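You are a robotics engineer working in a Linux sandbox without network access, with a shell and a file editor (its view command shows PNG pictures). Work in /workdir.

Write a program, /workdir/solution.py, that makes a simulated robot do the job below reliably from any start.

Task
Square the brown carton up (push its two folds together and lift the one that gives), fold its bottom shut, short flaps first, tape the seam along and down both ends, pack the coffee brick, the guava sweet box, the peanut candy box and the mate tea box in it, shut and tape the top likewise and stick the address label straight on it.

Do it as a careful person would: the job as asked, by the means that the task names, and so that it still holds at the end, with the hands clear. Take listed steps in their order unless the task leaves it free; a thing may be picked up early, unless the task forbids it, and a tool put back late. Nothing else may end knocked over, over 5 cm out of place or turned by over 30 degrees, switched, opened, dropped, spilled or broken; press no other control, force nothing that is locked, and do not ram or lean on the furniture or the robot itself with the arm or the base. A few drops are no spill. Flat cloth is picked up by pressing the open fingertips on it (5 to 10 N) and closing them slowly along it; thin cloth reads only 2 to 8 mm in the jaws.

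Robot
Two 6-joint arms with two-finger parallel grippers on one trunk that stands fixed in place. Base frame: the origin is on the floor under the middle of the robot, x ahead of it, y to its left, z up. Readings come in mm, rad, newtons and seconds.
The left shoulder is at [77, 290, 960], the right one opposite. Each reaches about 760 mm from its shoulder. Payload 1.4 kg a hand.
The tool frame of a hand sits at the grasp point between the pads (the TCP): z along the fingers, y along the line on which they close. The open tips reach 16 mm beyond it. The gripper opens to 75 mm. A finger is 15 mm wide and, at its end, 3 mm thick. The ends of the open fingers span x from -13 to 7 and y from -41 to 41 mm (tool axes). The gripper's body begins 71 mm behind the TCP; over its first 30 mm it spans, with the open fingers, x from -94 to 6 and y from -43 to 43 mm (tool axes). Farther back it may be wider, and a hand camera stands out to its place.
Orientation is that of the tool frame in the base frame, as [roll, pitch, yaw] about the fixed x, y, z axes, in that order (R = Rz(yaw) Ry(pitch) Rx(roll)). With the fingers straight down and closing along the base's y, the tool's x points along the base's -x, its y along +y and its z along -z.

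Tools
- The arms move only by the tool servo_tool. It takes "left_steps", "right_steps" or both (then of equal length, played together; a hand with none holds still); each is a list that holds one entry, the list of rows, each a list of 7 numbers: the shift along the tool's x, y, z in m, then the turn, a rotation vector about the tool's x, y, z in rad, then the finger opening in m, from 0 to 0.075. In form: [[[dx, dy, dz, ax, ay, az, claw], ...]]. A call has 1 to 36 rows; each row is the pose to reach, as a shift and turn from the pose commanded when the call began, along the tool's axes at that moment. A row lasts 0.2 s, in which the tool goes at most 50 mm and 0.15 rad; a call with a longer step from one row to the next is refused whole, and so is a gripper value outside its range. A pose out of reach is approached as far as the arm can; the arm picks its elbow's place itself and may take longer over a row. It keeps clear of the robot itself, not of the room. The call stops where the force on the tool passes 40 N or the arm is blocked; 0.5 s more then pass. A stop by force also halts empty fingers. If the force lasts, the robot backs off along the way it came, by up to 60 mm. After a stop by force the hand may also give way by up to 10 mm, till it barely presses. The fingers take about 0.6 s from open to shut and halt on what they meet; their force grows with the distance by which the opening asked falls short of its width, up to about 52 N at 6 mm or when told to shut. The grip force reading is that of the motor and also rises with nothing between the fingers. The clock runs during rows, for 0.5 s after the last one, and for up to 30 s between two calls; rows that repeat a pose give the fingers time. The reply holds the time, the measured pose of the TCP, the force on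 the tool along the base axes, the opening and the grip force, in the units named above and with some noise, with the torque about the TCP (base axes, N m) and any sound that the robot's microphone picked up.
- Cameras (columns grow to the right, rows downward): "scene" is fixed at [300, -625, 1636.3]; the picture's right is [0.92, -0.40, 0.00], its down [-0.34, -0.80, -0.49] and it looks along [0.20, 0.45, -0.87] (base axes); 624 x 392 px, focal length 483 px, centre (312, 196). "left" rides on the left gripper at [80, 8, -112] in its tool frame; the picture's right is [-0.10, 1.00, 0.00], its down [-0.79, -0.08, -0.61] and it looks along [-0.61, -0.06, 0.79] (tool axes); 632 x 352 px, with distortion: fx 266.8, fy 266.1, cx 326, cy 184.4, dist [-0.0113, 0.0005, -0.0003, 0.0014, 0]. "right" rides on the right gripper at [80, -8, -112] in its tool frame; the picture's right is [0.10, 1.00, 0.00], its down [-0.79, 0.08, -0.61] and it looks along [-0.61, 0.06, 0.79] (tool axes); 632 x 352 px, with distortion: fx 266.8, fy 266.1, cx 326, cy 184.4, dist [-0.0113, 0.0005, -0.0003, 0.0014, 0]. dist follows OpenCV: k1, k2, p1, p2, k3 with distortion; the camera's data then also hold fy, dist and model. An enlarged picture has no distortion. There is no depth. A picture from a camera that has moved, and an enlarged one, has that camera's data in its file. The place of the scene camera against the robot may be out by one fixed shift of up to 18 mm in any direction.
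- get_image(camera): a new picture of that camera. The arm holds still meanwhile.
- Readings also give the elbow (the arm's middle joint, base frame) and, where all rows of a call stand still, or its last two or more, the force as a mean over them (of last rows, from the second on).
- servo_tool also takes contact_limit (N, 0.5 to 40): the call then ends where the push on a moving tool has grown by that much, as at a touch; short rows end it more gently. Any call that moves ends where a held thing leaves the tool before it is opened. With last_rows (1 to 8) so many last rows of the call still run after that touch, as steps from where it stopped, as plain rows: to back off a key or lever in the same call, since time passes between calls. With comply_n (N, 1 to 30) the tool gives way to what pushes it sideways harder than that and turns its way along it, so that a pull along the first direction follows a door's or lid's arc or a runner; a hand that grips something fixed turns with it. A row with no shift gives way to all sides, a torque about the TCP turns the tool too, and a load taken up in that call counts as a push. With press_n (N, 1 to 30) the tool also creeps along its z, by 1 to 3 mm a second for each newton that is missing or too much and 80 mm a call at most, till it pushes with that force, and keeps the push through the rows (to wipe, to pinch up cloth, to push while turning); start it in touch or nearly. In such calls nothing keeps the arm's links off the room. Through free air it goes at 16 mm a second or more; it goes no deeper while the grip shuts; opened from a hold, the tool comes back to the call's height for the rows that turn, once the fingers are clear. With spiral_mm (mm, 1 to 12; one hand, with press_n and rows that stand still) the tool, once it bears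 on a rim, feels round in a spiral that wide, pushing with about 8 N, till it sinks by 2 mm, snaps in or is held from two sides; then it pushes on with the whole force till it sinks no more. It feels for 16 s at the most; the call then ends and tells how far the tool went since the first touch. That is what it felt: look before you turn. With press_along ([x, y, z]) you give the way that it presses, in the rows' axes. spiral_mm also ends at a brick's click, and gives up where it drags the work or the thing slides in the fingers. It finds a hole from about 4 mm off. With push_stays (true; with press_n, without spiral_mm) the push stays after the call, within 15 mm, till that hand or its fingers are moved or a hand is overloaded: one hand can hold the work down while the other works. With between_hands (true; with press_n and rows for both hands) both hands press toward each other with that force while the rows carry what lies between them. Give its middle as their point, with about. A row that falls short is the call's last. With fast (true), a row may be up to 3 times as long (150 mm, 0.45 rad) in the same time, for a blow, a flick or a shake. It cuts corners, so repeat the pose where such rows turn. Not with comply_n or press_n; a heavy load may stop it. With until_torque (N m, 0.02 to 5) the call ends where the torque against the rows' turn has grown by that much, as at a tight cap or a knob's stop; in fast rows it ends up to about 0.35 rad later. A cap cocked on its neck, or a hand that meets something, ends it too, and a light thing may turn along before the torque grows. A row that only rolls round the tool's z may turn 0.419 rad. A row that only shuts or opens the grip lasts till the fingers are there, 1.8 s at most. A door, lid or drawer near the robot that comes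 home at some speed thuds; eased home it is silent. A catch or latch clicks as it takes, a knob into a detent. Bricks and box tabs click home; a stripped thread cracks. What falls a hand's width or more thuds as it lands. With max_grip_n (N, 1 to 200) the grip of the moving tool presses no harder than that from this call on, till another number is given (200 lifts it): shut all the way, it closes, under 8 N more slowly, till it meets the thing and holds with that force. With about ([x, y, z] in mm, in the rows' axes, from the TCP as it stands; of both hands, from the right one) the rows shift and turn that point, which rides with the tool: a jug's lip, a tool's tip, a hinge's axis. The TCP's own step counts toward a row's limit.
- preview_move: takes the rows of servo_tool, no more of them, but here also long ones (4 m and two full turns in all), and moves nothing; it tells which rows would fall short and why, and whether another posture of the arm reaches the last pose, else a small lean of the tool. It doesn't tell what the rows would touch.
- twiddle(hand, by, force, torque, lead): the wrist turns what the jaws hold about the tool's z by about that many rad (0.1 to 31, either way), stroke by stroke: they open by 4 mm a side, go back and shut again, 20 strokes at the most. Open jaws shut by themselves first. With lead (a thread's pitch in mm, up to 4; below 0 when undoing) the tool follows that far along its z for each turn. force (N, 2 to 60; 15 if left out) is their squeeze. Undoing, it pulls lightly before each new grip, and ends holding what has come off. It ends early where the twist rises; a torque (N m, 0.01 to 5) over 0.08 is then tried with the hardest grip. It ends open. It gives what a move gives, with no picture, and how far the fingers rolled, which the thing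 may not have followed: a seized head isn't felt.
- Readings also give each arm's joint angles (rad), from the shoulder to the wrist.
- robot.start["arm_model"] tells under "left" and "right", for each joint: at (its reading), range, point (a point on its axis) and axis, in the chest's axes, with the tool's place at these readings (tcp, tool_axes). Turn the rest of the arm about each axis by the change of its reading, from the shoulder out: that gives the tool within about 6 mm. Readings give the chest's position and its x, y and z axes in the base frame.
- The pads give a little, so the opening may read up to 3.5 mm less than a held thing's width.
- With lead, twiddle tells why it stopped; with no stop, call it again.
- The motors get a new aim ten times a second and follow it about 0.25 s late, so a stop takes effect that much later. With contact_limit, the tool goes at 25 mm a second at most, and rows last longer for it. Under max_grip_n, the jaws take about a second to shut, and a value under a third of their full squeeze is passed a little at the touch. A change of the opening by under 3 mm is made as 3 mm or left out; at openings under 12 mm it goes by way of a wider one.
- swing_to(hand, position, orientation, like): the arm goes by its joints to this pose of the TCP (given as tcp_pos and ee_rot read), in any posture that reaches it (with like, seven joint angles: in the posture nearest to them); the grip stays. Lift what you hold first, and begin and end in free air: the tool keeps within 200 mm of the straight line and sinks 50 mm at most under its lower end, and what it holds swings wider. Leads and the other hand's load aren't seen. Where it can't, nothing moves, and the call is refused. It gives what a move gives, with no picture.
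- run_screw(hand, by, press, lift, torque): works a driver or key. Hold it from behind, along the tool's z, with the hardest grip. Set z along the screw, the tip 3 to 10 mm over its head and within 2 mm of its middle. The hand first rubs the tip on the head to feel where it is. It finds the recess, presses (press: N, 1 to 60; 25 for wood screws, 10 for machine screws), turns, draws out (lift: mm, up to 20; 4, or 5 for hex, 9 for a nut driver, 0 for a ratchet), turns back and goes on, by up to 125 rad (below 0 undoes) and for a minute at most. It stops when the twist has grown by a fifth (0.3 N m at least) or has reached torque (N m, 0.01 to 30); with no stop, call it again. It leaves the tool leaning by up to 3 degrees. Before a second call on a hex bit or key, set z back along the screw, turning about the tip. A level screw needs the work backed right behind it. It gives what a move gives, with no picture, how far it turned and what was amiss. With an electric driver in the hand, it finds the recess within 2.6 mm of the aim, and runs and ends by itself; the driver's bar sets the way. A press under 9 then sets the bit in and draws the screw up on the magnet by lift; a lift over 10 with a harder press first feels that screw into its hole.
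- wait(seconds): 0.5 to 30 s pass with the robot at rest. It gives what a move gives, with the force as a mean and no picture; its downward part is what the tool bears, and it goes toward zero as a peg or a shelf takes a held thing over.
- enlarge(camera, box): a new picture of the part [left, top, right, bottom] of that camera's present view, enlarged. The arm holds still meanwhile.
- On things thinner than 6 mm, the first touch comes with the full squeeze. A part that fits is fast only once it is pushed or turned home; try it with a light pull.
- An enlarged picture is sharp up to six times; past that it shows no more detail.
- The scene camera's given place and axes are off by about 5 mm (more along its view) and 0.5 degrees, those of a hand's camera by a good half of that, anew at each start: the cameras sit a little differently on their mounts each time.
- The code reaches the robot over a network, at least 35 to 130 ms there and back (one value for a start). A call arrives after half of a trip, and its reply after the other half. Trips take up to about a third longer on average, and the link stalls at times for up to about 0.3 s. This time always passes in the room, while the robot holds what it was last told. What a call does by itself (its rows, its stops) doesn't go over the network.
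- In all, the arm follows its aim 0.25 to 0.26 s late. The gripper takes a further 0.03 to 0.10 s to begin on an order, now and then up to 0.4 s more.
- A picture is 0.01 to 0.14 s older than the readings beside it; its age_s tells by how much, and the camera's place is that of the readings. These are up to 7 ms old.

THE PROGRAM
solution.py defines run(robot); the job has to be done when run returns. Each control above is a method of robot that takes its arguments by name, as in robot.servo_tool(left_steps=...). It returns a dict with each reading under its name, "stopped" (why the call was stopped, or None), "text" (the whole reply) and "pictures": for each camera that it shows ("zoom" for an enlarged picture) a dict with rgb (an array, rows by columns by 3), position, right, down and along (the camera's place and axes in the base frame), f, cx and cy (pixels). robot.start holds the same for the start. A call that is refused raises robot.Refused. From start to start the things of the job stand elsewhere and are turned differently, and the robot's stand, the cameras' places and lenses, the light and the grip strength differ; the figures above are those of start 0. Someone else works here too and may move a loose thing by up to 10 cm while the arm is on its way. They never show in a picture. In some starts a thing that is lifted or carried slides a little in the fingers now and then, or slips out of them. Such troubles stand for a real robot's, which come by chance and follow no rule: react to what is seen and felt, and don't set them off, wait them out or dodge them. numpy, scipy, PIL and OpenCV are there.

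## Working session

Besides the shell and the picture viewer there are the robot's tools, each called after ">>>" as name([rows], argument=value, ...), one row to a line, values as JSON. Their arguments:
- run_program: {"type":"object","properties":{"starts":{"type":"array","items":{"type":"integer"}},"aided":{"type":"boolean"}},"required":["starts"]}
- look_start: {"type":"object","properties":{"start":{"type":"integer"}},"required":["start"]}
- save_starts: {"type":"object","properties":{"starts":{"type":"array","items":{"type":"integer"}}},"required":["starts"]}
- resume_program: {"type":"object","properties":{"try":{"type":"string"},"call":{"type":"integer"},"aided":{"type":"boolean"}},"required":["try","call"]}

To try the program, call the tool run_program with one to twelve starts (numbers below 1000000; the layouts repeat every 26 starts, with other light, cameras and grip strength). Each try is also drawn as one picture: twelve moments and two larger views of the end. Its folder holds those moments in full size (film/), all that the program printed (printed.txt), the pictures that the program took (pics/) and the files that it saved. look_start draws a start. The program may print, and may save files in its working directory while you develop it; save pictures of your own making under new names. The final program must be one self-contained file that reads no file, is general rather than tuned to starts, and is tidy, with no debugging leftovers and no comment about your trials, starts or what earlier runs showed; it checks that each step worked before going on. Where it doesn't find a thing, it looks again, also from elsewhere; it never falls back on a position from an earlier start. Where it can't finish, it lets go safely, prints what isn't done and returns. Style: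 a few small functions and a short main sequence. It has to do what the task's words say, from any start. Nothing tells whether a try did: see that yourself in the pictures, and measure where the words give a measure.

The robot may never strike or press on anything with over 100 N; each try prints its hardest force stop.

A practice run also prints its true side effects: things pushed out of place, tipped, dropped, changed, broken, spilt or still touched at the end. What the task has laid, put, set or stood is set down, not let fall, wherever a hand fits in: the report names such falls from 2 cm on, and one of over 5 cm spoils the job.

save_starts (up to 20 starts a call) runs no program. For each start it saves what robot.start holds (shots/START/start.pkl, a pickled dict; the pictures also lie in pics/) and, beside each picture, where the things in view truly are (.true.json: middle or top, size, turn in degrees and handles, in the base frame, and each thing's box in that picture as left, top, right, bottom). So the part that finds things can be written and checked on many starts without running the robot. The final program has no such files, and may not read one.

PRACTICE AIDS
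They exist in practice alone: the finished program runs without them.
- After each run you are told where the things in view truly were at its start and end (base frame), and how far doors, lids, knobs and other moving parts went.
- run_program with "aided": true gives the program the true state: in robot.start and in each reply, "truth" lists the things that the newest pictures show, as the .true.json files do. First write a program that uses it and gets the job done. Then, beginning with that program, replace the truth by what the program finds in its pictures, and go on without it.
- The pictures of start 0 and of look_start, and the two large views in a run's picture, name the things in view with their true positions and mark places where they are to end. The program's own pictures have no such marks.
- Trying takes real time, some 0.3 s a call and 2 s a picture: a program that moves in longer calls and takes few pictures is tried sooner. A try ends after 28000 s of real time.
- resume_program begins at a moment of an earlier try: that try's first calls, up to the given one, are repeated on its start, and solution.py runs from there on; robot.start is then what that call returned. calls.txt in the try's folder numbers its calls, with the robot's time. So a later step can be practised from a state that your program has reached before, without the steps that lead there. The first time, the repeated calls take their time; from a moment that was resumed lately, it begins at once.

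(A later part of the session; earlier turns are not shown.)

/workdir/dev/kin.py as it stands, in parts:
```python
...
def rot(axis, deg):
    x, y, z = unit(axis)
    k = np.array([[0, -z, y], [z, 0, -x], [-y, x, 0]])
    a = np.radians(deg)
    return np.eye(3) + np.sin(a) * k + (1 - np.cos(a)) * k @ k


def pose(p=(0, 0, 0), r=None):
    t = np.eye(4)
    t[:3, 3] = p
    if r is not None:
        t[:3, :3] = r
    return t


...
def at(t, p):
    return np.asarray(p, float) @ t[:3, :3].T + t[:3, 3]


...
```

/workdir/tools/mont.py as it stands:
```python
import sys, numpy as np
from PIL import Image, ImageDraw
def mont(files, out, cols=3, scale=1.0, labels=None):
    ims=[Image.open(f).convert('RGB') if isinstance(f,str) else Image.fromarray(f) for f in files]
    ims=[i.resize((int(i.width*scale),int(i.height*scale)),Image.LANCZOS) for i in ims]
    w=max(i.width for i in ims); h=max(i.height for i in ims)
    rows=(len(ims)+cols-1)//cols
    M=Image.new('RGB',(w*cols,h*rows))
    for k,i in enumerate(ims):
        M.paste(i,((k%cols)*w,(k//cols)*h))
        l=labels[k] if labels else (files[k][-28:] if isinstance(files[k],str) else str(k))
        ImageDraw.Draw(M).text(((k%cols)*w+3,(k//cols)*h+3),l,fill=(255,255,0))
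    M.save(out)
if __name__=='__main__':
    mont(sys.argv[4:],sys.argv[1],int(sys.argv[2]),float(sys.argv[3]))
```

View /workdir/view/m.png

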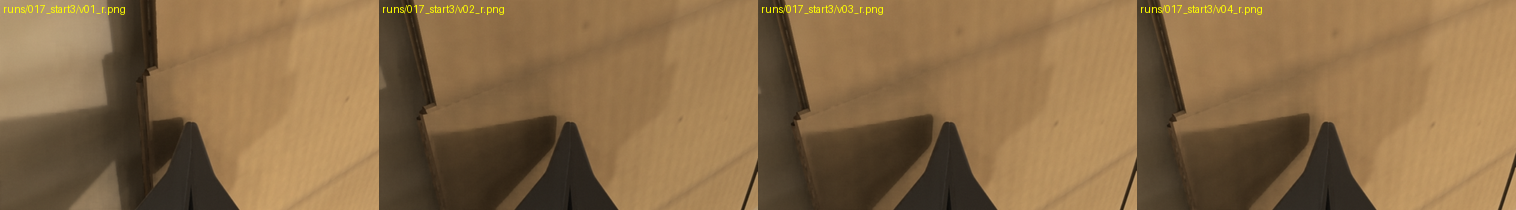

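```bash
cd /workdir && ls -la . dev tools ck runs | head -120
```

```text
.:
total 48
drwxr-xr-x 10 agent agent 4096 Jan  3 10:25 .
drwxr-xr-x 22 root  root  4096 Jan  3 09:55 ..
drwxr-xr-x  2 agent agent 4096 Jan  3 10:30 ck
drwxr-xr-x  3 agent agent 4096 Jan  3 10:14 dev
drwxr-xr-x  2 agent agent 4096 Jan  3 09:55 pics
drwxr-xr-x 17 agent agent 4096 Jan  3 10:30 runs
drwxr-xr-x 28 agent agent 4096 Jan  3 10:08 shots
-rw-r--r--  1 agent agent 1103 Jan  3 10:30 solution.py
drwxr-xr-x  3 agent agent 4096 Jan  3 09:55 start0
drwxr-xr-x  2 agent agent 4096 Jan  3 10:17 tools
drwxr-xr-x  2 agent agent 4096 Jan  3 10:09 view

ck:
total 64
drwxr-xr-x  2 agent agent  4096 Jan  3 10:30 .
drwxr-xr-x 10 agent agent  4096 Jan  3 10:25 ..
-rw-r--r--  1 agent agent 10041 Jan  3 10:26 sq0.pkl
-rw-r--r--  1 agent agent 10215 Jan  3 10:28 sq0b.pkl
-rw-r--r--  1 agent agent  7746 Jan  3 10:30 sq0c.pkl
-rw-r--r--  1 agent agent 10178 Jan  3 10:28 sq1.pkl
-rw-r--r--  1 agent agent 10123 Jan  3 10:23 sq2.pkl

dev:
total 24
drwxr-xr-x  3 agent agent 4096 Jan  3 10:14 .
drwxr-xr-x 10 agent agent 4096 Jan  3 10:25 ..
drwxr-xr-x  2 agent agent 4096 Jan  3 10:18 __pycache__
-rw-r--r--  1 agent agent 3600 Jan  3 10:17 h.py
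-rw-r--r--  1 agent agent 3801 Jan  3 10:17 kin.py
-rw-r--r--  1 agent agent 3915 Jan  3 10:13 rig.py

runs:
total 68
drwxr-xr-x 17 agent agent 4096 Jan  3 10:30 .
drwxr-xr-x 10 agent agent 4096 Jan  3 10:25 ..
drwxr-xr-x  3 agent agent 4096 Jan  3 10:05 002_start1
drwxr-xr-x  4 agent agent 4096 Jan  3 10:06 003_start4
drwxr-xr-x  4 agent agent 4096 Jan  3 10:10 005_start13
drwxr-xr-x  4 agent agent 4096 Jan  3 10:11 006_start4
drwxr-xr-x  4 agent agent 4096 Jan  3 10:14 007_start4
drwxr-xr-x  4 agent agent 4096 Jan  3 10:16 008_start17
drwxr-xr-x  4 agent agent 4096 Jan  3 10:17 009_start3
drwxr-xr-x  4 agent agent 4096 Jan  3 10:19 010_start3
drwxr-xr-x  4 agent agent 4096 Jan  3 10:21 011_start3
drwxr-xr-x  4 agent agent 4096 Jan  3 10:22 012_start3
drwxr-xr-x  4 agent agent 4096 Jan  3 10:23 013_start3
drwxr-xr-x  4 agent agent 4096 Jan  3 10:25 014_start3
drwxr-xr-x  4 agent agent 4096 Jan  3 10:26 015_start3
drwxr-xr-x  4 agent agent 4096 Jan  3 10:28 016_start3
drwxr-xr-x  4 agent agent 4096 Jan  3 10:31 017_start3

tools:
total 24
drwxr-xr-x  2 agent agent 4096 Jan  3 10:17 .
drwxr-xr-x 10 agent agent 4096 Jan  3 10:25 ..
-rw-r--r--  1 agent agent 1618 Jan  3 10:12 camerr.py
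-rw-r--r--  1 agent agent 3028 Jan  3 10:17 dry.py
-rwxr-xr-x  1 agent agent  416 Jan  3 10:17 last.sh
-rw-r--r--  1 agent agent  791 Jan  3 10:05 mont.py
```

```bash
cd /workdir && cat dev/kin.py dev/rig.py dev/h.py && cat solution.py
```

```text
import numpy as np
from scipy.spatial.transform import Rotation

PI = np.pi
SIDE = {"left": 1.0, "right": -1.0}
Q_LOW = np.array([-2.583, -1.535, 0.035, -1.535, 0.035, -2.059])
Q_HIGH = np.array([3.019, 2.059, 3.054, 1.535, 3.106, 2.059])
X, Y, Z = np.eye(3)
TABLE = 740.0


def vec(*a):
    return np.array(a, float)


def unit(v):
    return np.asarray(v, float) / np.linalg.norm(v)


def rot(axis, deg):
    x, y, z = unit(axis)
    k = np.array([[0, -z, y], [z, 0, -x], [-y, x, 0]])
    a = np.radians(deg)
    return np.eye(3) + np.sin(a) * k + (1 - np.cos(a)) * k @ k


def pose(p=(0, 0, 0), r=None):
    t = np.eye(4)
    t[:3, 3] = p
    if r is not None:
        t[:3, :3] = r
    return t


def inv(t):
    return pose(-t[:3, :3].T @ t[:3, 3], t[:3, :3].T)


def at(t, p):
    return np.asarray(p, float) @ t[:3, :3].T + t[:3, 3]


def rotvec(r):
    return Rotation.from_matrix(r).as_rotvec()


def from_rotvec(v):
    return Rotation.from_rotvec(v).as_matrix()


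def axes(z, x):
    """The turn whose z axis is z and whose x axis lies nearest to x."""
    z = unit(z)
    y = unit(np.cross(z, x))
    return np.column_stack([np.cross(y, z), y, z])


def blend(a, b, s):
    turn = from_rotvec(s * rotvec(a[:3, :3].T @ b[:3, :3]))
    return pose(a[:3, 3] + s * (b[:3, 3] - a[:3, 3]), a[:3, :3] @ turn)


def links(hand, q):
    """Frames of the six joints and of the tool."""
    s = SIDE[hand]
    d = np.degrees(q)
    steps = [pose((60, 300 * s, 960), rot(Z, -s * d[0])), pose((20, 0, 0), rot(Y, d[1])),
             pose((0, 0, 264), rot(Y, d[2] - 90)), pose((245, 0, 60), rot(Y, d[3] - 90)),
             pose((0, 0, -74), rot(X, s * (d[4] - 90))), pose((0, 0, 0), rot(Z, s * d[5])),
             pose((-44, 0, -166.3), np.diag([-1.0, 1, -1]))]
    out = [steps[0]]
    for step in steps[1:]:
        out.append(out[-1] @ step)
    return out


def fk(hand, q):
    return links(hand, q)[-1]


def ik(hand, t):
    """Joint angles for a tool pose, elbow up; None if it is too far."""
    s = SIDE[hand]
    w = at(t, (-44, 0, -166.3)) - vec(60, 300 * s, 960)
    yaw = np.arctan2(w[1], w[0])
    r = rot(Z, -np.degrees(yaw)) @ t[:3, :3] @ np.diag([-1.0, 1, -1])
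    pitch = np.arctan2(r[0, 2], r[2, 2])
    side = -np.arcsin(np.clip(r[1, 2], -1, 1))
    roll = np.arctan2(r[1, 0], r[1, 1])
    u, v = np.hypot(w[0], w[1]) - 20 + 74 * np.sin(pitch), w[2] + 74 * np.cos(pitch)
    fore = np.hypot(245, 60)
    c = (u * u + v * v - 264 ** 2 - fore ** 2) / (2 * 264 * fore)
    if abs(c) > 1:
        return None
    bend = np.arccos(c)
    q2 = np.arctan2(u, v) - np.arctan2(fore * np.sin(bend), 264 + fore * np.cos(bend))
    q3 = bend + np.arctan2(60, 245)
    return vec(-s * yaw, q2, q3, pitch - q2 - q3 + PI, s * side + PI / 2, s * roll)


def margin(hand, t):
    """How far (degrees) the joint nearest to its end stays from it at this tool pose."""
    q = ik(hand, t)
    if q is None:
        return -90.0
    return np.degrees(min((q - Q_LOW).min(), (Q_HIGH - q).min(), q[2] - 0.5))


DOWN = np.diag([-1.0, 1, -1])


def aim(heading, tilt=0.0, roll=0.0):
    """Fingers down, then leant by tilt so that they point toward heading, and rolled about themselves."""
    return rot(Z, heading) @ rot(Y, -tilt) @ DOWN @ rot(Z, roll)


def tip_at(p, r, tip=(0, 0, 16)):
    return pose(np.asarray(p, float) - r @ tip, r)


def leant(hand, points, r, least=0.0, room=5.0):
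    """r, leant away from the shoulder as little as it takes for the fingertips to reach all points."""
    points = np.reshape(points, (-1, 3))
    out = points.mean(0) - vec(60, 300 * SIDE[hand], 0)
    turns = [rot(np.cross(out, Z), a) @ r for a in np.arange(least, 70, 2.5)]
    free = [min(margin(hand, tip_at(p, t)) for p in points) for t in turns]
    return turns[int(np.argmax(np.minimum(free, room)))]
from kin import *
import re


class Rig:
    """The two arms: keeps the commanded poses and turns waypoints into rows."""

    def __init__(self, robot):
        self.robot = robot
        self.now = robot.start
        self.cmd = {h: self.read(h) for h in SIDE}
        self.jaw = {h: 75.0 for h in SIDE}

    def call(self, name, **args):
        reply = getattr(self.robot, name)(**args)
        if "time_s" in reply:
            self.now = reply
        return reply

    def read(self, hand):
        return pose(self.now[hand + "_tcp_pos"], Rotation.from_euler("xyz", self.now[hand + "_ee_rot"]).as_matrix())

    def joints(self, hand):
        return np.delete(np.array(self.now[hand + "_joint angles"], float), 2)

    def force(self, hand):
        return np.array(self.now.get(hand + "_mean force", self.now[hand + "_wrist_force"]), float)

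    def width(self, hand):
        return self.now[hand + "_grip_width"]

    def swing(self, hand, t):
        like = np.insert(ik(hand, t), 2, 0.0)
        self.call("swing_to", hand=hand, position=t[:3, 3].tolist(),
                  orientation=Rotation.from_matrix(t[:3, :3]).as_euler("xyz").tolist(), like=like.tolist())
        self.cmd[hand] = t.copy()

    def play(self, rows, **options):
        """rows: for each hand that moves, a list of (pose, opening). Tells whether a touch ended it."""
        for first in range(0, len(next(iter(rows.values()))), 36):
            part = {h: r[first:first + 36] for h, r in rows.items()}
            steps = {}
            for h, r in part.items():
                rel = [(inv(self.cmd[h]) @ t, w) for t, w in r]
                steps[h + "_steps"] = [[[*(t[:3, 3] / 1000), *rotvec(t[:3, :3]), w / 1000] for t, w in rel]]
            reply = self.call("servo_tool", **steps, **options)
            if reply["stopped"]:
                found = re.search(r"row (\d+)", reply["stopped"])
                for h, r in part.items():
                    self.after_stop(h, r, int(found.group(1)) if found else len(r))
                return True
            for h, r in part.items():
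                self.cmd[h], self.jaw[h] = r[-1]
        return False

    def after_stop(self, hand, rows, row):
        track = [self.cmd[hand]] + [t for t, _ in rows[:row]]
        a, b = track[-2:]
        way = b[:3, 3] - a[:3, 3]
        s = (self.read(hand)[:3, 3] - a[:3, 3]) @ way / max(way @ way, 1e-6)
        t = blend(a, b, np.clip(s, 0, 1))
        t[:3, 3] = a[:3, 3] + s * way
        self.cmd[hand], self.jaw[hand] = t, rows[row - 1][1]

    def move(self, speed=150.0, spin=40.0, jaw=None, hold=0, **args):
        """Straight moves through waypoints (left=..., right=...), both hands in step."""
        ways = {h: np.reshape(args.pop(h), (-1, 4, 4)) for h in SIDE if args.get(h) is not None}
        jaws = {h: (jaw or {}).get(h, self.jaw[h]) for h in ways}
        rows, last = {h: [] for h in ways}, dict(self.cmd)
        for k in range(max(len(w) for w in ways.values())):
            goal = {h: w[min(k, len(w) - 1)] for h, w in ways.items()}
            need = max(max(np.linalg.norm(goal[h][:3, 3] - last[h][:3, 3]) / speed,
                           np.degrees(np.linalg.norm(rotvec(last[h][:3, :3].T @ goal[h][:3, :3]))) / spin) for h in ways)
            n = max(1, int(np.ceil(need / 0.2 - 1e-6)))
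            for h in ways:
                rows[h] += [(blend(last[h], goal[h], (i + 1) / n), jaws[h]) for i in range(n)]
            last.update(goal)
        for h in ways:
            rows[h] += [rows[h][-1]] * hold
        return self.play(rows, **args)

    def go(self, hand, t, jaw=None, **args):
        return self.move(**{hand: t}, jaw=None if jaw is None else {hand: jaw}, **args)

    def shift(self, hand, d, **args):
        return self.go(hand, pose(d) @ self.cmd[hand], **args)

    def grip(self, hand, jaw, **args):
        return self.go(hand, self.cmd[hand], jaw=jaw, hold=1, **args)
"""Development harness: log, checkpoints, truth, pictures."""
import os, pickle, sys, time, traceback, json
from PIL import Image
from rig import *
np.set_printoptions(precision=1, suppress=True, linewidth=170)
CK='/workdir/ck'
def log(*a):
    with open('log.txt','a') as f: print(*a,file=f)
def I(v): return '('+','.join('%d'%round(x) for x in np.ravel(v))+')'
class Dev(Rig):
    def __init__(self, robot, ck=None):
        super().__init__(robot)
        self.n=0; self.truth={}; self.mem={}; self.k=0; self.trace=[]
        if ck:
            d=pickle.load(open(f'{CK}/{ck}.pkl','rb')); d.pop('dir'); self.__dict__.update(d); self.k=0
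        self.take(robot.start)
    def take(self, r):
        for t in r.get('truth',[]) or []: self.truth[t['name'].replace('brown carton ','')]=dict(t,n=self.n)
    def call(self, name, **args):
        if name=='servo_tool':
            for h in SIDE:
                if h+'_steps' in args:
                    m=[margin(h,self.cmd[h]@pose(np.array(r[:3])*1000,from_rotvec(r[3:6]))) for r in args[h+'_steps'][0]]
                    if min(m)<0.5: log('!! reach',h,np.round(m))
        self.n+=1
        r=super().call(name,**args); self.take(r)
        if r['stopped']: log('  #',self.n,'STOP',r['stopped'][:110])
        for line in r['text'].split('\n'):
            if name in('servo_tool','swing_to','wait') and not re.match(r"(time_s|left_|right_|chest|(left|right) joints allow|stopped)",line): log('  #',self.n,line[:200])
        return r
    def save(self, name):
        os.makedirs(CK,exist_ok=True)
        d={k:v for k,v in self.__dict__.items() if k not in('robot',)}; d['dir']=os.getcwd()
        pickle.dump(d,open(f'{CK}/{name}.pkl','wb')); log(f'CHECKPOINT {name}: try {os.path.basename(os.getcwd())} call {self.n}')
    def st(self, tag='', hands=SIDE):
        s=f'[{self.n} t={self.now["time_s"]:.0f}] {tag}'
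        for h in hands:
            r=self.read(h);c=self.cmd[h]
            s+=f' |{h[0]} {I(r[:3,3])} e{I(r[:3,3]-c[:3,3])} a{I(np.degrees(rotvec(r[:3,:3]@c[:3,:3].T)))} F{I(self.force(h))} w{self.width(h):.0f}'
        log(s)
    def pic(self, tag, cam='scene', box=None, about=None, half=250):
        if about is not None:
            p=self.mem.get('scene') or self.robot.start['pictures']['scene']
            q=np.array([p['right'],p['down'],p['along']])@(np.array(about)-p['position'])
            u=q[:2]/q[2]*p['f']+[p['cx'],p['cy']]; r=half/q[2]*p['f']
            box=[int(max(0,u[0]-r*1.3)),int(max(0,u[1]-r)),int(min(624,u[0]+r*1.3)),int(min(392,u[1]+r))]
        r=self.call('enlarge',camera=cam,box=box) if box else self.call('get_image',camera=cam)
        p=list(r['pictures'].values())[0]
        self.k+=1; Image.fromarray(p['rgb']).save(f'v{self.k:02d}_{tag}.png')
        return p
    def angles(self, tag='', look=False):
        if look: self.call('get_image',camera='scene')
        d={k.replace(' flap','').replace(' bottom','B').replace(' top','T').replace(' wall','W').replace('left','l').replace('right','r').replace('front','f').replace('back','b'):int(t['now']) for k,t in sorted(self.truth.items()) if 'now' in t and t['n']>=self.n-1}
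        c=self.truth.get('brown carton')
        log('   ',tag,' '.join(f'{k}{v}' for k,v in d.items()), f"C{I(c['centre'])} y{c['yaw']} t{c['tilt']}" if c and c['n']>=self.n-1 else '')
def runner(robot, f, ck=None):
    g=Dev(robot,ck)
    if not ck: g.mem['scene']={k:v for k,v in robot.start['pictures']['scene'].items() if k!='rgb'}
    t=time.time()
    try: f(g)
    except Exception: log(traceback.format_exc())
    log('real %.0f s'%(time.time()-t))
import sys; sys.path.insert(0,'/workdir/dev')
from h import *
def main(g):
    C=g.mem['C']; ctr=at(C,(60,0,70)); ex=C[:3,0]
    g.move(left=pose(-ex*12+Z*30)@g.cmd['left'],right=pose(ex*12+Z*90)@g.cmd['right'],speed=60,jaw=dict(right=0))
    Rl=aim(-90,36,-90); Rr=aim(90,35,90)
    g.move(left=tip_at(at(C,(-118,0,50)),Rl),right=tip_at(at(C,(270,0,90)),Rr))
    g.move(left=tip_at(at(C,(-112,0,0)),Rl),right=tip_at(at(C,(268,0,-3)),Rr),speed=40); g.st('down')
    g.move(left=tip_at(at(C,(-96,0,-1)),Rl),speed=30); L0=g.cmd['left'].copy(); g.save('sq0c')
    for h in (7,9,11,13):
        g.go('right',tip_at(at(C,(268,0,h)),Rr),speed=30); g.go('right',tip_at(at(C,(248,0,h)),Rr),speed=30); g.st(f'h{h}'); g.pic('r','right',box=[226,80,426,200])
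        R0=g.cmd['right'].copy()
        for k in (20,35,50):
            g.move(left=pose(ex*k*.6)@L0,right=pose(-ex*k+Z*k*0.05)@R0,speed=30); g.st(k) if k==50 else 0; g.angles(look=True)
            if g.truth['left wall']['now']>4: g.st('open'); g.save('sq1'); return
        g.move(left=L0,right=R0,speed=60)
def run(robot): runner(robot,main,'sq0b')
```

```bash
cd /workdir && cat tools/dry.py tools/last.sh; python3 -c "
import json
d=json.load(open('shots/1/pics/000_scene.true.json')) if False else None
import glob
print(glob.glob('shots/1/*'),glob.glob('shots/1/pics/*'))
f=[x for x in glob.glob('shots/1/pics/*') if 'scene' in x and 'true' in x][0]
d=json.load(open(f))
for t in (d if isinstance(d,list) else d['things']): print(t)
"
```

```text
"""Dry run of solution.py on a robot that does just what it is told."""
import sys,os,pickle,json,importlib.util,numpy as np
sys.path.insert(0,'/workdir/dev')
from kin import *
class Refused(Exception): pass
class Mock:
    Refused=Refused
    def __init__(s,n,ck=None):
        s.start=pickle.load(open(f'/workdir/shots/{n%26}/start.pkl','rb'))
        T={}
        for c in ('scene','left','right'):
            for t in json.load(open(f'/workdir/shots/{n%26}/pics/000_{c}.true.json'))['things']: T[t['name']]=t
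        s.start['truth']=list(T.values()); s.t=0
        s.cmd={h:pose(s.start[h+'_tcp_pos'],Rotation.from_euler('xyz',s.start[h+'_ee_rot']).as_matrix()) for h in SIDE}
        s.w={h:75 for h in SIDE}
        if ck:
            d=pickle.load(open(f'/workdir/ck/{ck}.pkl','rb')); s.cmd=dict(d['cmd']); s.w=dict(d['jaw']); s.start=dict(s.reply(),pictures=s.start['pictures'])
    def reply(s):
        r=dict(stopped=None,text='',time_s=s.t,pictures={})
        for h in SIDE:
            q=ik(h,s.cmd[h]); q=np.zeros(6) if q is None else q
            r.update({h+'_tcp_pos':s.cmd[h][:3,3],h+'_ee_rot':Rotation.from_matrix(s.cmd[h][:3,:3]).as_euler('xyz'),h+'_wrist_force':[0,0,0],h+'_moment':[0,0,0],h+'_grip_width':s.w[h],h+'_grip_force':0,h+'_joint angles':np.insert(q,2,0)})
        return r
    def servo_tool(s,**a):
        for h in SIDE:
            if h+'_steps' in a:
                rows=np.array(a[h+'_steps'][0]); assert len(rows)<=36
                P=[np.eye(4)]+[pose(r[:3]*1000,from_rotvec(r[3:6])) for r in rows]
                for p,q in zip(P,P[1:]):
                    d=inv(p)@q; assert np.linalg.norm(d[:3,3])<=50 and np.linalg.norm(rotvec(d[:3,:3]))<=.15,'step'
                assert 0<=rows[:,6].min() and rows[:,6].max()<=.075
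                s.cmd[h]=s.cmd[h]@P[-1]; s.w[h]=rows[-1][6]*1000
        s.t+=len(rows)*.2+.6
        return s.reply()
    def swing_to(s,hand,position,orientation,like=None):
        s.cmd[hand]=pose(position,Rotation.from_euler('xyz',orientation).as_matrix()); s.t+=2
        if margin(hand,s.cmd[hand])<0.5: print('!! swing margin',hand,position)
        return s.reply()
    def wait(s,seconds): s.t+=seconds; return s.reply()
    def get_image(s,camera): return dict(stopped=None,text='',pictures={camera:s.start['pictures'][camera]})
    def enlarge(s,camera,box): return dict(stopped=None,text='',pictures={'zoom':s.start['pictures'][camera]})
if __name__=='__main__':
    os.makedirs('/tmp/dry',exist_ok=True); os.chdir('/tmp/dry'); open('log.txt','w').close()
    import h; h.Dev.save=lambda s,n:None
    sp=importlib.util.spec_from_file_location('sol','/workdir/solution.py'); m=importlib.util.module_from_spec(sp); sp.loader.exec_module(m)
    r=Mock(int(sys.argv[1]),sys.argv[2] if len(sys.argv)>2 else None); m.run(r)
    L=open('log.txt').read().split('\n'); tb=[i for i,l in enumerate(L) if 'Traceback' in l]
    print('\n'.join([l[:200] for l in L if l.startswith(('!!','>>'))]+(L[tb[0]:] if tb else []))); print('dry ok, sim time %.0f'%r.t)
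#!/bin/bash
# show log of last run and make a montage of its v*.png ; usage: last.sh cols scale [n-th last]
cd /workdir; python3 -c "from PIL import Image; Image.new(\"RGB\",(8,8)).save(\"view/m.png\")"; d=$(ls -d runs/* | sort -V | tail -${3:-1} | head -1); echo $d; cat $d/log.txt 2>/dev/null | cut -c1-330
f=$(ls $d/v*.png 2>/dev/null); [ -n "$f" ] && python3 tools/mont.py view/m.png ${1:-3} ${2:-1.0} $f
exit 0
['shots/1/start.pkl', 'shots/1/pics'] ['shots/1/pics/000_scene.png', 'shots/1/pics/000_left.json', 'shots/1/pics/000_left.png', 'shots/1/pics/000_scene.json', 'shots/1/pics/000_scene.true.json', 'shots/1/pics/000_right.true.json', 'shots/1/pics/000_right.png', 'shots/1/pics/000_left.true.json', 'shots/1/pics/000_right.json']
{'name': 'brown carton', 'centre': [426.0, -95.0, 742.0], 'size': [200.0, 101.0, 4.0], 'yaw': -87.0, 'tilt': 0, 'foot_top_z': [740.0, 743.0], 'box': [306, 221, 357, 235]}
{'name': 'coffee brick', 'centre': [372.0, 210.0, 764.0], 'size': [75.0, 48.0, 40.0], 'yaw': -88.0, 'tilt': 0, 'foot_top_z': [744.0, 784.0], 'box': [302, 295, 342, 351]}
{'name': 'brown carton inside', 'top': [382.0, -97.0, 818.0], 'size': [188.0, 138.0], 'yaw': -87.0}
{'name': 'guava sweet box', 'centre': [372.0, 110.0, 761.0], 'size': [75.0, 50.0, 34.0], 'yaw': -93.0, 'tilt': 0, 'foot_top_z': [744.0, 778.0], 'box': [319, 250, 359, 301]}
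{'name': 'peanut candy box', 'centre': [458.0, 210.0, 763.0], 'size': [72.0, 46.0, 38.0], 'yaw': -91.0, 'tilt': 0, 'foot_top_z': [744.0, 782.0], 'box': [255, 283, 295, 335]}
{'name': 'mate tea box', 'centre': [458.0, 110.0, 764.0], 'size': [70.0, 50.0, 40.0], 'yaw': -87.0, 'tilt': 0, 'foot_top_z': [744.0, 784.0], 'box': [276, 237, 313, 285]}
{'name': 'address label', 'centre': [570.0, 156.0, 815.0], 'size': [70.0, 100.0, 0.0], 'yaw': -80.0, 'tilt': 0, 'foot_top_z': [814.0, 816.0], 'box': [193, 230, 257, 271]}
{'name': 'brown carton left bottom flap', 'centre': [340.0, -74.0, 748.0], 'handles': [[312.0, -100.0, 749.0]], 'moves': 'turns', 'axis': [0.05, -1.0, 0.03], 'pivot': [378.0, -72.0, 748.0], 'now': 0.0, 'shut_open': [90.0, 0.0], 'box': [354, 175, 405, 240]}
{'name': 'brown carton front bottom flap', 'centre': [337.0, -100.0, 742.0], 'handles': [[306.0, -69.0, 742.0]], 'moves': 'turns', 'axis': [-0.05, 1.0, 0.0], 'pivot': [376.0, -98.0, 742.0], 'now': 0.0, 'shut_open': [90.0, 0.0], 'box': [356, 168, 411, 242]}
{'name': 'brown carton left wall', 'centre': [425.0, -70.0, 748.0], 'moves': 'turns', 'axis': [-1.0, -0.05, 0.0], 'pivot': [429.0, -145.0, 749.0], 'now': 2.0, 'shut_open': [90.0, 0.0], 'box': [308, 165, 370, 233]}
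{'name': 'brown carton back bottom flap', 'centre': [345.0, -249.0, 751.0], 'handles': [[317.0, -283.0, 751.0]], 'moves': 'turns', 'axis': [0.05, -1.0, 0.0], 'pivot': [383.0, -247.0, 751.0], 'now': 0.0, 'shut_open': [90.0, 0.0], 'box': [373, 112, 422, 182]}
{'name': 'brown carton back wall', 'centre': [434.0, -245.0, 751.0], 'moves': 'turns', 'axis': [-1.0, -0.05, 0.0], 'pivot': [439.0, -345.0, 749.0], 'now': 178.0, 'shut_open': [90.0, 0.0], 'box': [325, 103, 390, 175]}
{'name': 'brown carton left top flap', 'centre': [510.0, -66.0, 748.0], 'handles': [[539.0, -64.0, 748.0]], 'moves': 'turns', 'axis': [-0.05, 1.0, -0.03], 'pivot': [472.0, -68.0, 748.0], 'now': 0.0, 'shut_open': [90.0, 0.0], 'box': [272, 159, 327, 221]}
{'name': 'brown carton front top flap', 'centre': [515.0, -91.0, 742.0], 'handles': [[545.0, -89.0, 742.0]], 'moves': 'turns', 'axis': [0.05, -1.0, 0.0], 'pivot': [477.0, -93.0, 742.0], 'now': 0.0, 'shut_open': [90.0, 0.0], 'box': [271, 158, 325, 222]}
{'name': 'brown carton back top flap', 'centre': [523.0, -240.0, 751.0], 'handles': [[552.0, -239.0, 751.0]], 'moves': 'turns', 'axis': [-0.05, 1.0, 0.0], 'pivot': [484.0, -242.0, 751.0], 'now': 0.0, 'shut_open': [90.0, 0.0], 'box': [292, 98, 347, 164]}
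{'name': 'pantry tray', 'centre': [415.0, 160.0, 746.0], 'size': [200.0, 170.0, 12.0], 'yaw': -90.0, 'tilt': 0, 'foot_top_z': [740.0, 752.0], 'box': [245, 239, 367, 357]}
```

View /workdir/start0/pics/000_scene.png

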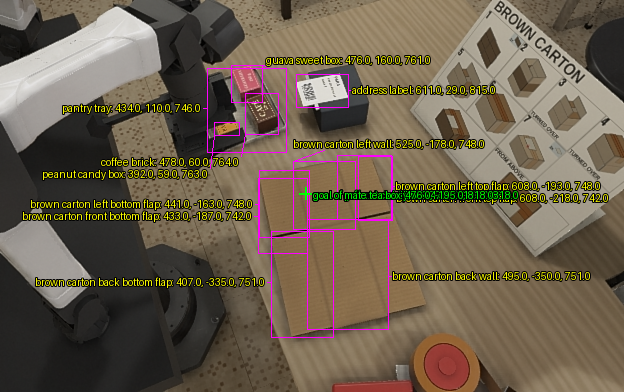

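```bash
cd /workdir && cat > tools/lay.py <<'E'
import json,sys
sys.path.insert(0,'/workdir/dev')
from kin import *
for n in range(26):
    T={}
    for c in ('scene','left','right'):
        for t in json.load(open(f'shots/{n}/pics/000_{c}.true.json'))['things']: T[t['name']]=t
    c=T.get('brown carton'); s=f'{n:2d} '
    if c:
        C=pose(c['centre'],rot(Z,c['yaw'])); s+=f"C{c['centre'][:2]} y{c['yaw']} L{at(C,(-100,0,0))[:2].round()} R{at(C,(250,0,0))[:2].round()}"
    for k in T:
        if any(w in k for w in('gun','tray','label')) and 'centre' in T[k]: s+=f" {k.split()[-1]}{[int(x) for x in T[k]['centre'][:2]]}y{int(T[k].get('yaw',0))}"
    print(s)
E
python3 tools/lay.py; python3 -c "import mujoco" 2>&1 | tail -1; nproc; free -g | head -2
```

```text
 0 C[520.0, -203.0] y-100.0 L[ 537. -105.] R[ 477. -449.] label[611, 29]y-99 tray[434, 110]y91
 1 C[426.0, -95.0] y-87.0 L[421.   5.] R[ 439. -345.] label[570, 156]y-80 tray[415, 160]y-90
 2 C[431.0, -190.0] y-90.0 L[431. -90.] R[ 431. -440.] label[576, 83]y-113 tray[412, 108]y-96
 3 C[510.0, -150.0] y-90.0 L[510. -50.] R[ 510. -400.] label[622, 100]y-90 tray[451, 147]y-81 feeder[655, 100]y-90
 4 C[481.0, -140.0] y-95.0 L[490. -40.] R[ 459. -389.] label[576, 141]y-85 tray[433, 138]y-90
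 5  label[522, 0]y-90
 6 C[410.0, -250.0] y-90.0 L[ 410. -150.] R[ 410. -500.] label[522, 0]y-90 tray[355, 58]y97
 7  label[527, 51]y-86 tray[369, 60]y-177
 8 C[368.0, -245.0] y-102.0 L[ 389. -147.] R[ 316. -490.] label[526, -43]y-83 gun[451, -576]y-6
 9 C[460.0, -200.0] y-90.0 L[ 460. -100.] R[ 460. -450.] label[572, 50]y-90 tray[420, 37]y87
10 C[394.0, -170.0] y-98.0 L[408. -71.] R[ 359. -418.] label[526, 20]y-90
11 C[398.0, -199.0] y-88.0 L[395. -99.] R[ 407. -449.] label[522, 50]y-90
12 C[474.0, -240.0] y-76.0 L[ 450. -143.] R[ 534. -483.] label[608, 33]y-85 tray[457, 58]y-90
13 C[453.0, -134.0] y-65.0 L[411. -43.] R[ 559. -361.] label[571, 94]y-80 tray[398, 109]y-97
14 C[510.0, -250.0] y-90.0 L[ 510. -150.] R[ 510. -500.] label[622, 0]y-90 tray[465, 10]y-90
15 C[434.0, -167.0] y-65.0 L[392. -76.] R[ 540. -394.] label[560, 72]y-83 tray[406, 109]y-97 feeder[593, 75]y-83
16 C[454.0, -233.0] y-110.0 L[ 488. -139.] R[ 368. -468.] label[562, 61]y-84
17 C[487.0, -77.0] y-91.0 L[489.  23.] R[ 483. -327.] label[576, 105]y-91 tray[418, 162]y-87 feeder[609, 105]y-91
18 C[411.0, -346.0] y20.0 L[ 317. -380.] R[ 646. -260.] label[572, 0]y-90
19 C[415.0, -149.0] y-76.0 L[391. -52.] R[ 475. -392.] label[574, 87]y-86 tray[407, 100]y89
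20 C[459.0, -157.0] y-88.0 L[456. -57.] R[ 468. -407.] label[574, 86]y-79 tray[397, 64]y10
21 C[464.0, -249.0] y-74.0 L[ 436. -153.] R[ 533. -489.] label[574, 8]y-73 tray[413, 107]y-92
22 C[535.0, -241.0] y-89.0 L[ 533. -141.] R[ 539. -491.] label[615, -17]y-93 tray[454, 0]y10
23 C[523.0, -213.0] y-80.0 L[ 506. -115.] R[ 566. -459.] label[625, 72]y-100 tray[451, 21]y-87
24 C[494.0, -153.0] y-81.0 L[478. -54.] R[ 533. -400.] label[624, 117]y-93 tray[479, 114]y-89
25 C[443.0, -193.0] y-105.0 L[469. -96.] R[ 378. -434.] label[568, 34]y-109 tray[411, 61]y-85
2
               total        used        free      shared  buff/cache   available
Mem:               3           0           3           0           0           3
```

```bash
cd /workdir && ls runs/008_start17 runs/008_start17/pics | head -40; grep -h -i "gun" runs/008_start17/*.txt | cut -c1-300 | head; grep -l gun runs/*/pics/*.true.json 2>/dev/null | head
```

```text
runs/008_start17:
calls.txt
film
film.png
log.txt
pics
printed.txt
solution.py
v01_a.png
v02_b.png
v03_c.png
v04_a10.png
v05_a30.png
v06_a50.png
v07_a70.png
v08_a90.png
v09_a110.png
v10_a130.png
v11_rel.png
v12_rel2.png

runs/008_start17/pics:
000_left.json
000_left.png
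000_right.json
000_right.png
000_scene.json
000_scene.png
004_scene.json
004_scene.png
007_scene.json
007_scene.png
009_scene.json
009_scene.png
011_scene.json
011_scene.png
013_scene.json
013_scene.png
015_scene.json
015_scene.png
```

>>> look_start(start=17)

```text
time_s: 0.0
left_tcp_pos: [357.7, 167.8, 956.9]
left_ee_rot: [-3.131, 0.005, 3.133]
left_wrist_force: [0.0, 0.3, -0.2]
left_moment: [-0.02, 0.01, 0.0]
left_grip_width: 74.9
left_grip_force: 0.2
left_joint angles: [0.367, 0.358, 0.0, 1.494, 1.283, 1.562, 0.358]
left_elbow: [165.0, 259.9, 1207.1]
right_tcp_pos: [251.9, -102.8, 1020.8]
right_ee_rot: [3.131, -0.002, -3.131]
right_wrist_force: [0.6, -0.7, 0.1]
right_moment: [-0.02, 0.0, -0.02]
right_grip_width: 74.9
right_grip_force: 0.0
right_joint angles: [0.693, 0.141, 0.0, 1.511, 1.484, 1.562, 0.682]
right_elbow: [104.0, -262.9, 1221.1]
chest position: [0.1, -0.1, 960.0]
chest axes: [[1.0, -0.0004, 0.0], [0.0004, 1.0, 0.0], [0.0, 0.0, 1.0]]
pictures: runs/018_start17/pics/000_scene.png, runs/018_start17/pics/000_right.png, runs/018_start17/pics/000_left.png
```

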